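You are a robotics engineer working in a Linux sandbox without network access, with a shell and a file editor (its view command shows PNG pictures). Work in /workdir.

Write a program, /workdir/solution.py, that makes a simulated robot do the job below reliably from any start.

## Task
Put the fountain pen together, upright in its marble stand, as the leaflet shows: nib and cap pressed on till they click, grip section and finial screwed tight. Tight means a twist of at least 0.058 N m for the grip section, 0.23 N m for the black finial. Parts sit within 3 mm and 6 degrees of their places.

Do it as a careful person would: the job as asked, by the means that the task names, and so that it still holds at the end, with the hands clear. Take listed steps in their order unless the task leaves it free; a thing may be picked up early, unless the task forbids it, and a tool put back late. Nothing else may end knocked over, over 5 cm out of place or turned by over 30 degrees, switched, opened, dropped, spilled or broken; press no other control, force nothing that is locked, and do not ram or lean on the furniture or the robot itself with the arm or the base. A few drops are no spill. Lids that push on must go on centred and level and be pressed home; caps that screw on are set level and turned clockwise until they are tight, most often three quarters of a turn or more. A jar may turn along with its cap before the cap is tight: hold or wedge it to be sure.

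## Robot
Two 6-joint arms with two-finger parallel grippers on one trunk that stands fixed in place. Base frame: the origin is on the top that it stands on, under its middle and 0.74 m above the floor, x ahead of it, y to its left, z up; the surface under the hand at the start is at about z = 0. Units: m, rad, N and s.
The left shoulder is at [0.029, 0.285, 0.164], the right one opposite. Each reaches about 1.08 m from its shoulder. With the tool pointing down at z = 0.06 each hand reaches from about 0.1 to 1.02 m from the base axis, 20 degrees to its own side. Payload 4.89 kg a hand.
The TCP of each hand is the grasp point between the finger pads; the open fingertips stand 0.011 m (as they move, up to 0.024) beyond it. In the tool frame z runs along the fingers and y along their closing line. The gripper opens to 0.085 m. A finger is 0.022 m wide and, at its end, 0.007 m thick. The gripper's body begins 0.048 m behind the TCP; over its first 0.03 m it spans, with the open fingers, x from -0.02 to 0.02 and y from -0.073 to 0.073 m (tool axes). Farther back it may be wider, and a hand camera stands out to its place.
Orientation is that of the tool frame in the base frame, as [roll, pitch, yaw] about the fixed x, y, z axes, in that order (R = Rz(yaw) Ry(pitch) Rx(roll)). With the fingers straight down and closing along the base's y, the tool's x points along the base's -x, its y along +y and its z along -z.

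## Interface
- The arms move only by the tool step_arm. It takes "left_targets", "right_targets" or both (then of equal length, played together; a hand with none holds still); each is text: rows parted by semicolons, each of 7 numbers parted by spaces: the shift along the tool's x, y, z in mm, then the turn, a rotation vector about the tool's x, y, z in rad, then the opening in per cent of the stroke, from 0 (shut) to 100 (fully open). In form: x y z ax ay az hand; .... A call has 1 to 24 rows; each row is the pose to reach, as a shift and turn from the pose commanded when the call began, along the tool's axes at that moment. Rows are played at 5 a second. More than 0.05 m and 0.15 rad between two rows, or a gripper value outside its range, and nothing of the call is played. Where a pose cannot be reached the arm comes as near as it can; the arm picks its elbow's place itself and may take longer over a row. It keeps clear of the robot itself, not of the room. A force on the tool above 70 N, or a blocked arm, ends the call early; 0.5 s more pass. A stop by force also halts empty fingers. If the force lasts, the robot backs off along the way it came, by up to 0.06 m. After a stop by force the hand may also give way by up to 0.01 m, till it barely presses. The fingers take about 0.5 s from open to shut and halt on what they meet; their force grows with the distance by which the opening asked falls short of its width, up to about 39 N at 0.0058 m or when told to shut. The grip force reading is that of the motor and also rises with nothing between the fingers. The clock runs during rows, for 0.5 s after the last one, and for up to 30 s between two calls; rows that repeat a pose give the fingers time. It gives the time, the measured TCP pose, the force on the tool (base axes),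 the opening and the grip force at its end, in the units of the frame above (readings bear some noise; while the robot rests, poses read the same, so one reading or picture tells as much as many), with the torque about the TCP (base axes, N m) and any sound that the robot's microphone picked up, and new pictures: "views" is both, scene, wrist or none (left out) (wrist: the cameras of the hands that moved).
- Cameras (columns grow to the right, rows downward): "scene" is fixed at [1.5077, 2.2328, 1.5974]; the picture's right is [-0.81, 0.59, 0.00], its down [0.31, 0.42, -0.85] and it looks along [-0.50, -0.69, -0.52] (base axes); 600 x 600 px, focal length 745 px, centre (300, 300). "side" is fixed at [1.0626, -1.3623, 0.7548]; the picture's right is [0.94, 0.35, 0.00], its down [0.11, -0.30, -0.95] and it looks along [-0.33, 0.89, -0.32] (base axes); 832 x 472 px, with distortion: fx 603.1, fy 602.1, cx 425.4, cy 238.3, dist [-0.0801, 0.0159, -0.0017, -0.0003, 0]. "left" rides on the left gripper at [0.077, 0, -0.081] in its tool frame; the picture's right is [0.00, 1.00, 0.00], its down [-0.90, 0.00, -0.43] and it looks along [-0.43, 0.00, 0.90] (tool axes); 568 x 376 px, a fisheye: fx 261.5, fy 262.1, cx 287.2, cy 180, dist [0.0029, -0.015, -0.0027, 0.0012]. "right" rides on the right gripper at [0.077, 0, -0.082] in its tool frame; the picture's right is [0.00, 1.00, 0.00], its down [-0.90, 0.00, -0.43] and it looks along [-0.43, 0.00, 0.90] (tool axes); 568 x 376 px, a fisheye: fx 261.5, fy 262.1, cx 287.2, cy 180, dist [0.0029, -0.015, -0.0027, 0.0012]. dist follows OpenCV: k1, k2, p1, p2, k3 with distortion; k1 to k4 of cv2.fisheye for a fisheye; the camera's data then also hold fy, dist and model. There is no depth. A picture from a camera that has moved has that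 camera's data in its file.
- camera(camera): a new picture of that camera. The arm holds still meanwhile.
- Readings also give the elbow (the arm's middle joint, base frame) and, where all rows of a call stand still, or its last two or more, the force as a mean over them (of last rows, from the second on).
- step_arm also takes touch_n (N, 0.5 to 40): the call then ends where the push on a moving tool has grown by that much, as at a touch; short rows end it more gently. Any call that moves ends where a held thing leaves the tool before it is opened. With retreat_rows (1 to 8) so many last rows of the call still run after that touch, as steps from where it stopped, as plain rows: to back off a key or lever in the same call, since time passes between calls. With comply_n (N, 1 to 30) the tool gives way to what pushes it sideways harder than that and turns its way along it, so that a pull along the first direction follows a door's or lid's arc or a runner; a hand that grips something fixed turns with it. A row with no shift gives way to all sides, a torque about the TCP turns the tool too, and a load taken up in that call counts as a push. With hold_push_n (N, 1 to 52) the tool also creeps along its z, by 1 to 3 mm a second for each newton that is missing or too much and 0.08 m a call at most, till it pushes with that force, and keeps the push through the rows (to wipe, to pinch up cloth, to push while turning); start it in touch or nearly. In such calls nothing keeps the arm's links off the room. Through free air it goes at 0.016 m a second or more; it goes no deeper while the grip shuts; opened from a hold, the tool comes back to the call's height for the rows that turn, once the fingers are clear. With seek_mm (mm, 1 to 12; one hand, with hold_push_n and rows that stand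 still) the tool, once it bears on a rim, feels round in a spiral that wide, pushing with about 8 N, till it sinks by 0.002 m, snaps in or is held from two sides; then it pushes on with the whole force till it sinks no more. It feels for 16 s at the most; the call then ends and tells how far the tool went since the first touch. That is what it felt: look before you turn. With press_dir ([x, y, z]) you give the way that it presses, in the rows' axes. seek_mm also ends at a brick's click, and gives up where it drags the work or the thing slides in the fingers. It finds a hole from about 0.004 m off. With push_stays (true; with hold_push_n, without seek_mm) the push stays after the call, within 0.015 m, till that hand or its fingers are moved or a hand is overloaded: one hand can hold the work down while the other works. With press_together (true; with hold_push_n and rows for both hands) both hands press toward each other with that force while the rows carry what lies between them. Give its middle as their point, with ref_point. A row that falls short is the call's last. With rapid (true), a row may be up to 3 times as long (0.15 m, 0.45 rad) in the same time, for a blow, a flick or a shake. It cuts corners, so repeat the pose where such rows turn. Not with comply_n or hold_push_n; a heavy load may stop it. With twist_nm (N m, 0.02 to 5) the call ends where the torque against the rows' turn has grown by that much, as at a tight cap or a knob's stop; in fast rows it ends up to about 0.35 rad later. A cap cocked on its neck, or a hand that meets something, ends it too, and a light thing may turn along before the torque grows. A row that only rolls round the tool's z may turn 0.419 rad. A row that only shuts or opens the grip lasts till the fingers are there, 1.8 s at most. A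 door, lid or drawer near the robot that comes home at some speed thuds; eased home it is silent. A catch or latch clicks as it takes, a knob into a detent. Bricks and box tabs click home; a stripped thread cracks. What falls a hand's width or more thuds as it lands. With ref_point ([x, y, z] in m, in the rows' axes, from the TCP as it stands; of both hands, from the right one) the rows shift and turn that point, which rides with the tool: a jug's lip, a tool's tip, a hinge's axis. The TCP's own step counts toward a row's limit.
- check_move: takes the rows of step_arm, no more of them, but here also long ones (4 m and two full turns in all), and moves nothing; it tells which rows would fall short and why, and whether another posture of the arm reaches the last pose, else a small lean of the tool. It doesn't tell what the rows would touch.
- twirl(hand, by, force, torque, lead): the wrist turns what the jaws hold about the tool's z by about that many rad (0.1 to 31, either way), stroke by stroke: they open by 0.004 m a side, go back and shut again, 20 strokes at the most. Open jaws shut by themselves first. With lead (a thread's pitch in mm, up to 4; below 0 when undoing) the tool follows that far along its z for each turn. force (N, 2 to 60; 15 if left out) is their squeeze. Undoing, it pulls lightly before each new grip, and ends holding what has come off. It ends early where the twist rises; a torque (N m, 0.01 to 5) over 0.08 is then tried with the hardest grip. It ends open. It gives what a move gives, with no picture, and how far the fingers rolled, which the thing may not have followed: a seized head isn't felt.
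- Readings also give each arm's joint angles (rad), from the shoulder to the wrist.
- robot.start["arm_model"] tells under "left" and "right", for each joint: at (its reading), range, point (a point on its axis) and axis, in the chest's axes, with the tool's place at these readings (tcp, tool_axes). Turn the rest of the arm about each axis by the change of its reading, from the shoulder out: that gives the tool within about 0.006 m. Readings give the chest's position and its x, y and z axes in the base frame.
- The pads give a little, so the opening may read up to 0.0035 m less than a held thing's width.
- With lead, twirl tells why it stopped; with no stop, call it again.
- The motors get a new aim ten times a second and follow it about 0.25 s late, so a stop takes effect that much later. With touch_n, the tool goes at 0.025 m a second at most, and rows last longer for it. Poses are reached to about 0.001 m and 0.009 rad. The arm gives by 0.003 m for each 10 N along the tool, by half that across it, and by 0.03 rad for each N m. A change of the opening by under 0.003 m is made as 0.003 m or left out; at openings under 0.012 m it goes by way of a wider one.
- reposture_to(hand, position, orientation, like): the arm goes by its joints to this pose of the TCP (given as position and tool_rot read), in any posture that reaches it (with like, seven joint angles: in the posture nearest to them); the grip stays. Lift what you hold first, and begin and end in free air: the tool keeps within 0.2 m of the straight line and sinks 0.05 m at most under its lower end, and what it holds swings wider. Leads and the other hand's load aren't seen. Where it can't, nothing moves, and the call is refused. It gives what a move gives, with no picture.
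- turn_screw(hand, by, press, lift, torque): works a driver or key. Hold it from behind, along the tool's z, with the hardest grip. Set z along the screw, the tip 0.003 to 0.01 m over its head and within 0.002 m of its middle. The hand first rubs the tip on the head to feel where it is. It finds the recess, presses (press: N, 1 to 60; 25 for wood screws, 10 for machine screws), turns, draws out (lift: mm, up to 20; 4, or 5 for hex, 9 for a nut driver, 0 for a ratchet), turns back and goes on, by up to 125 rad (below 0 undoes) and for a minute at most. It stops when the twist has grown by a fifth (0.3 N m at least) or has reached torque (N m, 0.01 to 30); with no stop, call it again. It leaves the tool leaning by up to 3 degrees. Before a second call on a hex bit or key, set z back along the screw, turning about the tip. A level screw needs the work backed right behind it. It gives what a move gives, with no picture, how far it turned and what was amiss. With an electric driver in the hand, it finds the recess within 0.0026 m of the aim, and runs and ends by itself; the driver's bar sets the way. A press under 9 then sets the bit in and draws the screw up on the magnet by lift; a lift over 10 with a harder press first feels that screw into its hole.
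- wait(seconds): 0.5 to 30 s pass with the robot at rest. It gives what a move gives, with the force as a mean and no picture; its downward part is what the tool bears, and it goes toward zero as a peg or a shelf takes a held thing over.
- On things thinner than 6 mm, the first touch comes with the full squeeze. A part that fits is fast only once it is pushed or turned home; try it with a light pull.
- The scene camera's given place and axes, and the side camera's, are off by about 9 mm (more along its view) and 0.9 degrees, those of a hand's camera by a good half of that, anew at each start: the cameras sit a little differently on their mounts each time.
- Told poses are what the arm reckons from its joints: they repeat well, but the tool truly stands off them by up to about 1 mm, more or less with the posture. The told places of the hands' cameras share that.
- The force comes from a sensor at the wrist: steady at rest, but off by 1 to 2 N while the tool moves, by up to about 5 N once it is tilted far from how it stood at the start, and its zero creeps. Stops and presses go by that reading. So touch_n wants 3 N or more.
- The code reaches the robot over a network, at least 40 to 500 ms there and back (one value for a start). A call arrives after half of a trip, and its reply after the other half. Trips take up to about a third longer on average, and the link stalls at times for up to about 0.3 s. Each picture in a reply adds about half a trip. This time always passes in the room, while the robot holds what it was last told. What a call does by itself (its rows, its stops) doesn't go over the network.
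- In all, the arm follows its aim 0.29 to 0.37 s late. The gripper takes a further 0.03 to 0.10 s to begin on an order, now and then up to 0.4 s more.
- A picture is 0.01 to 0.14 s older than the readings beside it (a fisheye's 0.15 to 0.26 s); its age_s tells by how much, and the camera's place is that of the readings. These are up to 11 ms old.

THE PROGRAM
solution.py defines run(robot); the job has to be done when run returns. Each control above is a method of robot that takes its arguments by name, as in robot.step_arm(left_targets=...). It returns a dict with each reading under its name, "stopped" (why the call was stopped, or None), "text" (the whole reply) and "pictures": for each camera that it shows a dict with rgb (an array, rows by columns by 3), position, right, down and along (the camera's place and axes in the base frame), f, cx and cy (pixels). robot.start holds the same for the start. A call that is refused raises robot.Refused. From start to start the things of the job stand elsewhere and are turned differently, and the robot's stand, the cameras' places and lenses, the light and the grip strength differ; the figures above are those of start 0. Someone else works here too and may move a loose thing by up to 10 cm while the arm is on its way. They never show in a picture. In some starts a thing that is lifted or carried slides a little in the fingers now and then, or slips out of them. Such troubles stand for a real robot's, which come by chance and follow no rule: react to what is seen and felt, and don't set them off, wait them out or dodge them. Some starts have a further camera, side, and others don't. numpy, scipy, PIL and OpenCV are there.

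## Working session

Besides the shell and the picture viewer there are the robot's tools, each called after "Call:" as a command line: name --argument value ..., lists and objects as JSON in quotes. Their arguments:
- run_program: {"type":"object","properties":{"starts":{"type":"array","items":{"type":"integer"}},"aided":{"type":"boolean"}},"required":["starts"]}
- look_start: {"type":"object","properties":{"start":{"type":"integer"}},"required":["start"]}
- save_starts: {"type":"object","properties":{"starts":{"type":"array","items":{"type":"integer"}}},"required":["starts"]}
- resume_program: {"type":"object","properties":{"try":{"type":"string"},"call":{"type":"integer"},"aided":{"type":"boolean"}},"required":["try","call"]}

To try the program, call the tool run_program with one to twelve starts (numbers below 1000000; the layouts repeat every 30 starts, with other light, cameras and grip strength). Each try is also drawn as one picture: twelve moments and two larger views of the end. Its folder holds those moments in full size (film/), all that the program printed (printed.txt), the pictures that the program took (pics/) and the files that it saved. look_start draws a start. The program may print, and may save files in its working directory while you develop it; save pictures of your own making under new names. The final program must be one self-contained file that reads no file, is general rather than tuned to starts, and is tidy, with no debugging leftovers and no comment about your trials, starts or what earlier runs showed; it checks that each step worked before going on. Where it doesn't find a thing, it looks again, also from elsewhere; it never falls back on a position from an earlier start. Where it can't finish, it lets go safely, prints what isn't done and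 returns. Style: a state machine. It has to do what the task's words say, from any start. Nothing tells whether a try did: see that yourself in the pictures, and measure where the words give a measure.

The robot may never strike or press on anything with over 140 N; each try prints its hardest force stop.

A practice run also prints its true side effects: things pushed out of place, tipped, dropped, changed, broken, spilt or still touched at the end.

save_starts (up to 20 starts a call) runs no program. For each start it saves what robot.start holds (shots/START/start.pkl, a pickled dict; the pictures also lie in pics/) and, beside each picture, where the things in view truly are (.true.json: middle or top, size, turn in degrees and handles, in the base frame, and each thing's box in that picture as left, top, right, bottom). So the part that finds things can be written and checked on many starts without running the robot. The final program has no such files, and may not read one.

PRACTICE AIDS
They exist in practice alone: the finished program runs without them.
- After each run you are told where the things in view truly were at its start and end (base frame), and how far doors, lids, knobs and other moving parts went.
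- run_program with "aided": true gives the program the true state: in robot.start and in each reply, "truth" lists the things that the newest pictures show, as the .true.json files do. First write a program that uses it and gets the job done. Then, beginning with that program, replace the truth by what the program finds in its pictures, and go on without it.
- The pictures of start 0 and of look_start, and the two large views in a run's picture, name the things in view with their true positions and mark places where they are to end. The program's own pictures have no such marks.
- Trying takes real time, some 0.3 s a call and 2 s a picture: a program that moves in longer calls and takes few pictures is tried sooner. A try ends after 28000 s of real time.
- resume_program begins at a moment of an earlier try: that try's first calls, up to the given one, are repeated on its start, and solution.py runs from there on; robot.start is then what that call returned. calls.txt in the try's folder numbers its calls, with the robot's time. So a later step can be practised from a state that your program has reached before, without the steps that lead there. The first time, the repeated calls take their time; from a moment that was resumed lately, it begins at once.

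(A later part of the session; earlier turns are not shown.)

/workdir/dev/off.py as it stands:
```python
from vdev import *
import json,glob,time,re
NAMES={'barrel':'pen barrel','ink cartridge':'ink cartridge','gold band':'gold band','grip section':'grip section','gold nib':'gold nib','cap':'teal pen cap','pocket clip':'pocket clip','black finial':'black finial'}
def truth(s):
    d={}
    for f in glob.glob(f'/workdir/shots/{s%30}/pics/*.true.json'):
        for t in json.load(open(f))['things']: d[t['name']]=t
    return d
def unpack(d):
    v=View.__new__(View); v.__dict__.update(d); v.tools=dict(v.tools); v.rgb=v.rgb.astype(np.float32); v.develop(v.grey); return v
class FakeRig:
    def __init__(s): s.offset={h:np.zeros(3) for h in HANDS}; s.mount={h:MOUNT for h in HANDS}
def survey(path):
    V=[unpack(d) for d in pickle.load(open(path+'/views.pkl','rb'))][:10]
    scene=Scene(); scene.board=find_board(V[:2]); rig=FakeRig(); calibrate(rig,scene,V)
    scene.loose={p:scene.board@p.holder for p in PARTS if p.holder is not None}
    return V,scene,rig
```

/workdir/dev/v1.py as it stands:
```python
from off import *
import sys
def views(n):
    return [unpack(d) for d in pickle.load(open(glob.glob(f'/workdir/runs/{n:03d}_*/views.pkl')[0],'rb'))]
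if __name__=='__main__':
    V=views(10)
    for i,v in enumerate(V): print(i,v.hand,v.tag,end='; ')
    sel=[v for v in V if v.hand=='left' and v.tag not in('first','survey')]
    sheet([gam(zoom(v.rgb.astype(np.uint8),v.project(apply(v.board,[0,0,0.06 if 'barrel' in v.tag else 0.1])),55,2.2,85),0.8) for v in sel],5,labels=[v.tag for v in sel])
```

View /workdir/runs/072_start229/film.png

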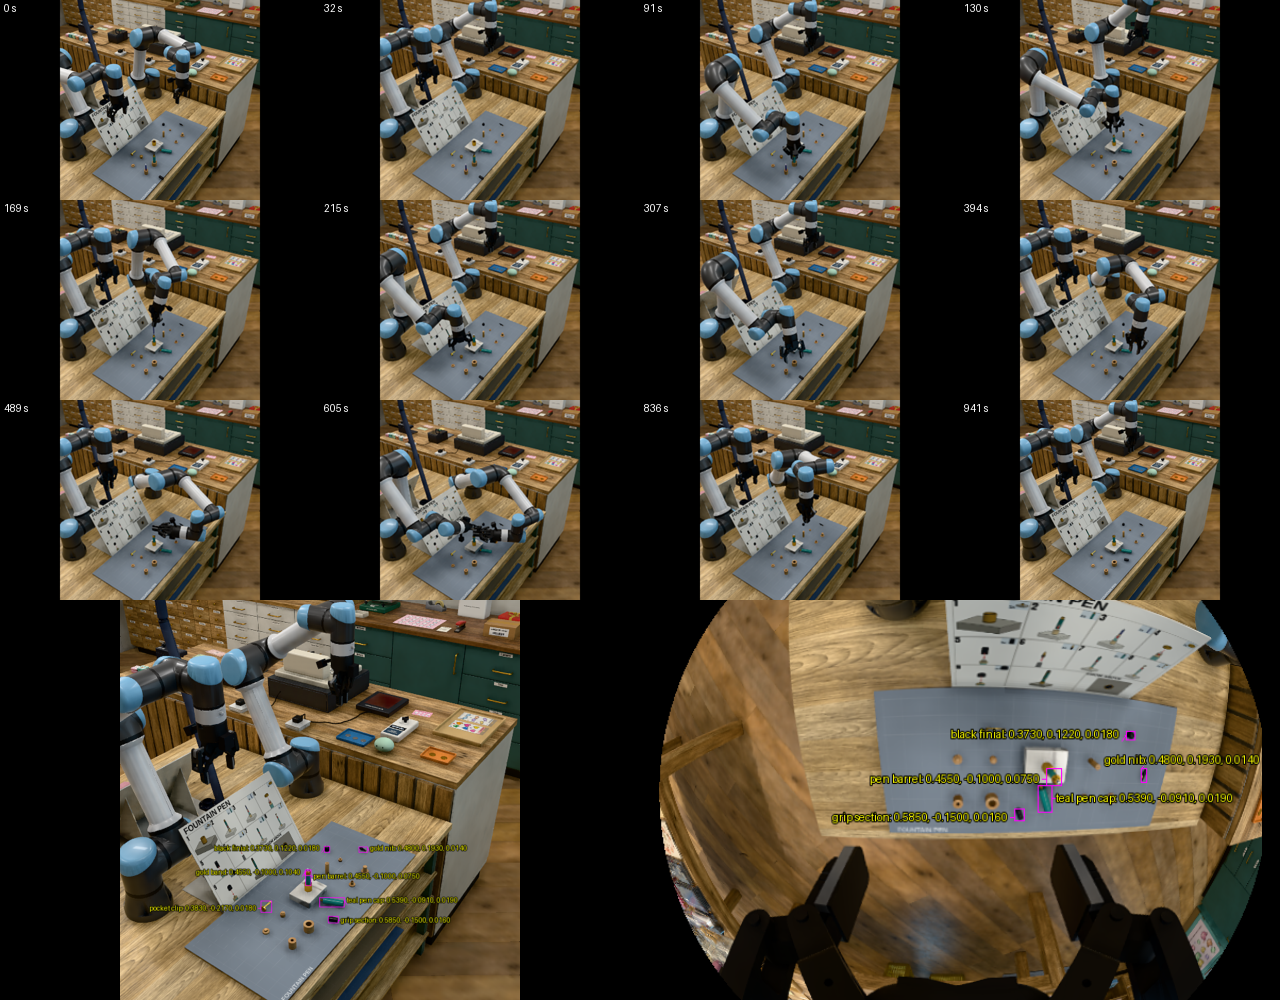

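```bash
cd /workdir && cmp solution.py tmp/solution_072.py && echo same && wc -l solution.py && python -m py_compile solution.py && echo compiled && grep -nE "open\(|truth|pickle|imwrite|\.save\(" solution.py | head; ls | head -50; cat tmp/v1.py
```

```text
same
2468 solution.py
compiled
__pycache__
dev
pics
runs
shots
solution.py
src
start0
tmp
truth.txt
import sys,json,numpy as np,cv2
from PIL import Image
run=sys.argv[1]; names=sys.argv[2].split(); 
import glob
def proj(j,p):
    R=np.array([j['right'],j['down'],j['along']]); l=R@(np.array(p)-j['position']); r=np.hypot(*l[:2]); th=np.arctan2(r,l[2])
    return np.array([j['cx'],j['cy']])+np.array([j['f'],j['fy']])*l[:2]*th/r, np.linalg.norm(l)
c=[float(x) for x in sys.argv[3].split()]
out=[]
for n in names:
    f=glob.glob(f'/workdir/runs/{run}/pics/{n}_*.png')[0]; j=json.load(open(f[:-3]+'json')); im=np.array(Image.open(f).convert('RGB'))
    p,d=proj(j,c); r=float(sys.argv[4])*261/d; s=150/r
    M=np.array([[s,0,150-s*p[0]],[0,s,150-s*p[1]]]); z=cv2.warpAffine(im,M,(300,300),flags=cv2.INTER_CUBIC)
    az=np.degrees(np.arctan2(j['position'][1]-c[1],j['position'][0]-c[0]))
    cv2.putText(z,'%s az%.0f d%.0f'%(n,az,d*1e3),(3,14),0,0.5,(255,0,0),1); out.append(z)
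while len(out)%5: out.append(out[0]*0)
Image.fromarray(np.vstack([np.hstack(out[i:i+5]) for i in range(0,len(out),5)])).save('/workdir/tmp/o.png')
```

```bash
cd /workdir && timeout 100 python tmp/v1.py 072_start246 "632 633" "0.505 0.05 0.105" 0.04 && cp tmp/o.png tmp/o246.png; timeout 100 python tmp/v1.py 072_start229 "233 234 237 238 244 245 254 255" "0.455 -0.1 0.115" 0.035 && cp tmp/o.png tmp/o229.png; ls -la tmp/o246.png tmp/o229.png
```

```text
-rw-r--r-- 1 agent agent 712931 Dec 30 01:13 tmp/o229.png
-rw-r--r-- 1 agent agent 156239 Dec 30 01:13 tmp/o246.png
```

View /workdir/tmp/o246.png

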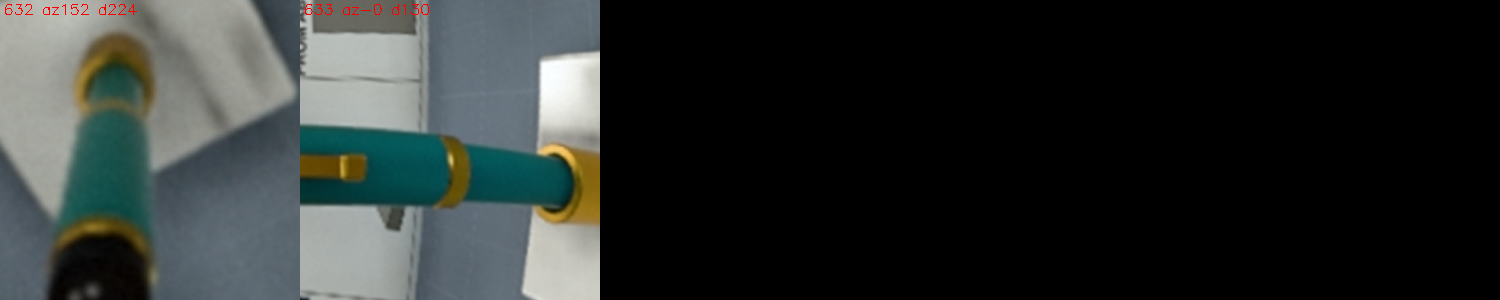

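View /workdir/tmp/o229.png

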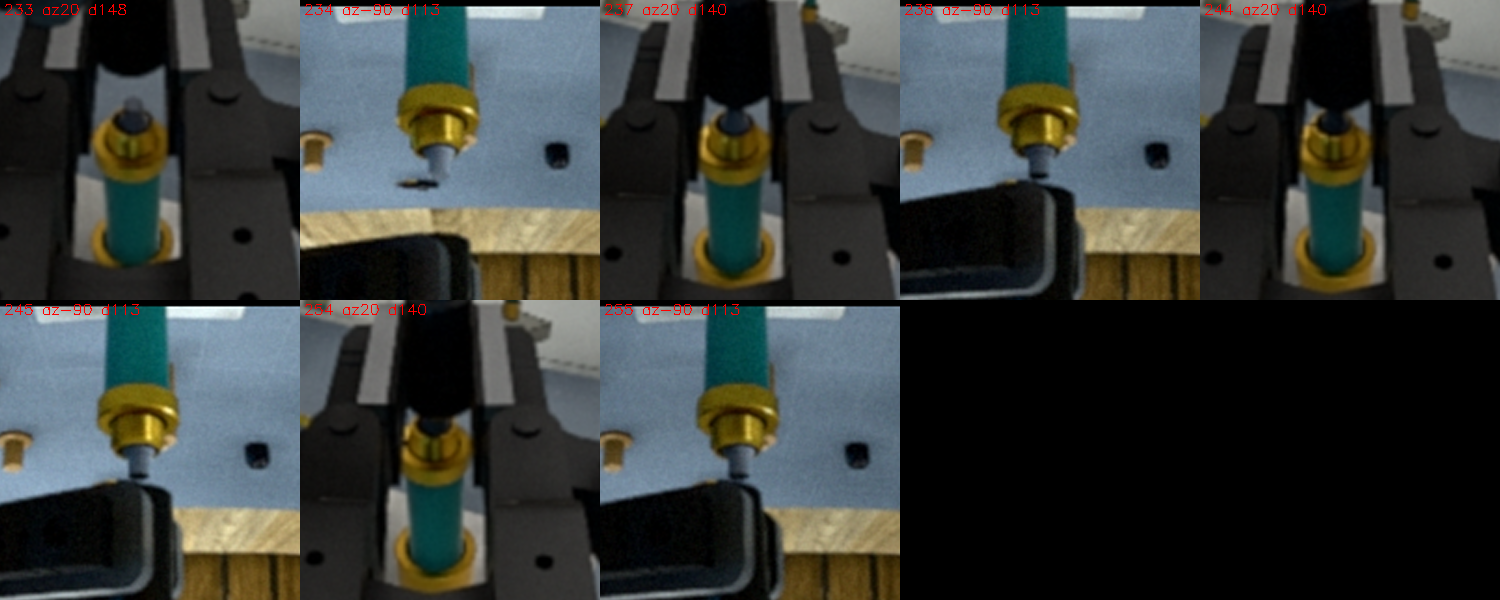

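```bash
cd /workdir && ls runs/072_start229 runs/072_start246; grep -nE "ALIGN|insert|Not done|seat|thread" runs/072_start229/printed.txt | cut -c1-220 | head -80; echo; tail -30 runs/072_start246/printed.txt | cut -c1-220
```

```text
runs/072_start229:
calls.txt
film
film.png
pics
printed.txt
solution.py

runs/072_start246:
calls.txt
film
film.png
pics
printed.txt
solution.py
1:Not done: insert did not succeed; the last trouble: None; not put on: grip section, gold nib, cap, pocket clip, black finial.

The pen is put together.
```

View /workdir/runs/072_start246/film.png

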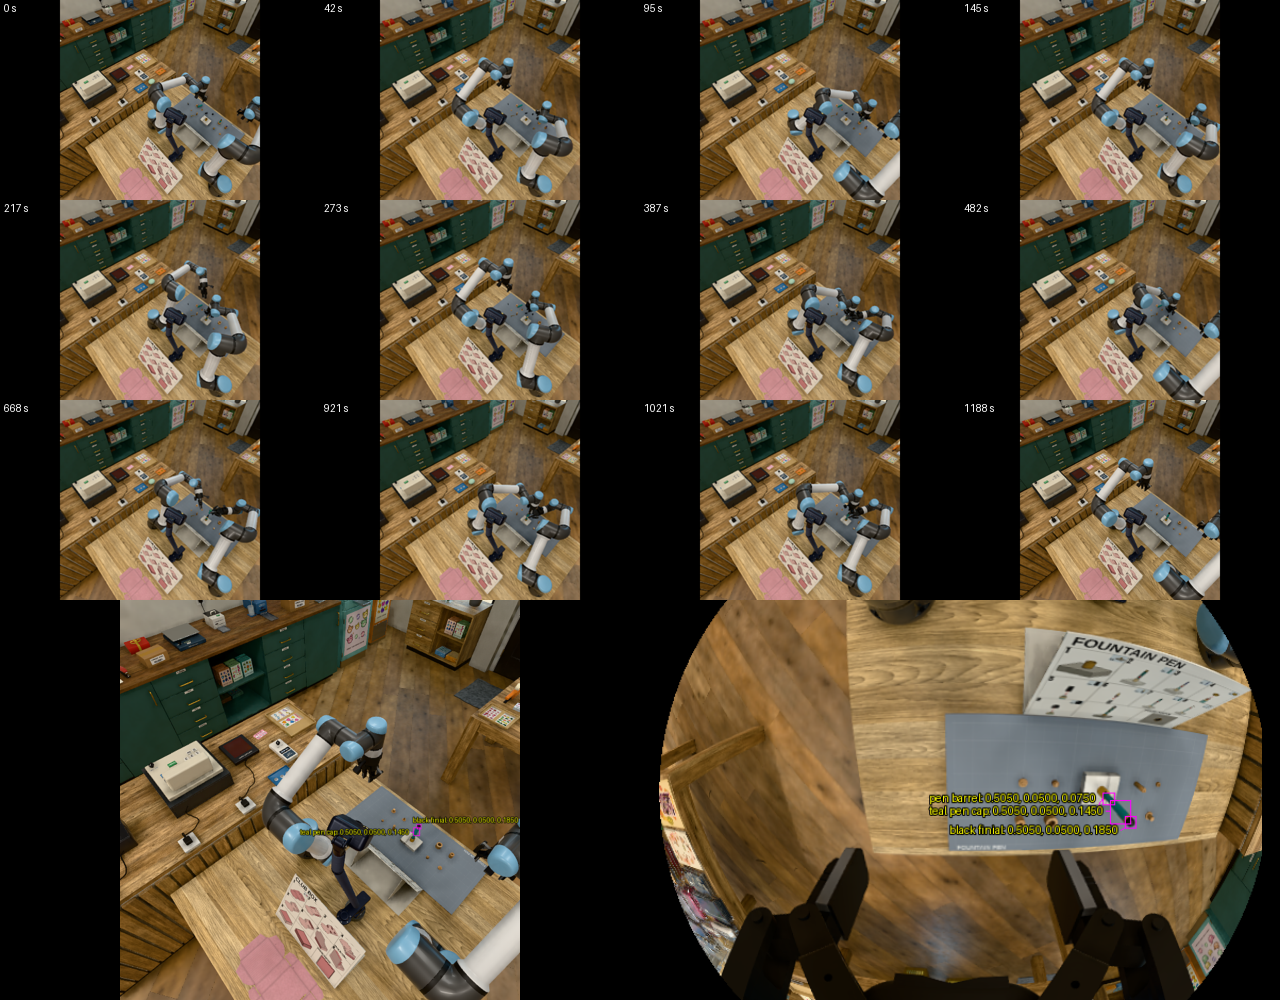

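```bash
cd /workdir && for d in runs/072_start*; do cmp -s $d/solution.py solution.py && s=same || s=DIFF; echo "$d $s: $(tail -1 $d/printed.txt | cut -c1-150)"; done; grep -n "#" solution.py | grep -iE "start [0-9]|trial|earlier run|debug" | head
```

```text
runs/072_start228 same: The pen is put together.
runs/072_start229 same: Not done: insert did not succeed; the last trouble: None; not put on: grip section, gold nib, cap, pocket clip, black finial.
runs/072_start230 same: The pen is put together.
runs/072_start231 same: The pen is put together.
runs/072_start232 same: The pen is put together.
runs/072_start233 same: The pen is put together.
runs/072_start234 same: The pen is put together.
runs/072_start235 same: The pen is put together.
runs/072_start236 same: The pen is put together.
runs/072_start246 same: The pen is put together.
runs/072_start252 same: The pen is put together.
runs/072_start256 same: The pen is put together.
```

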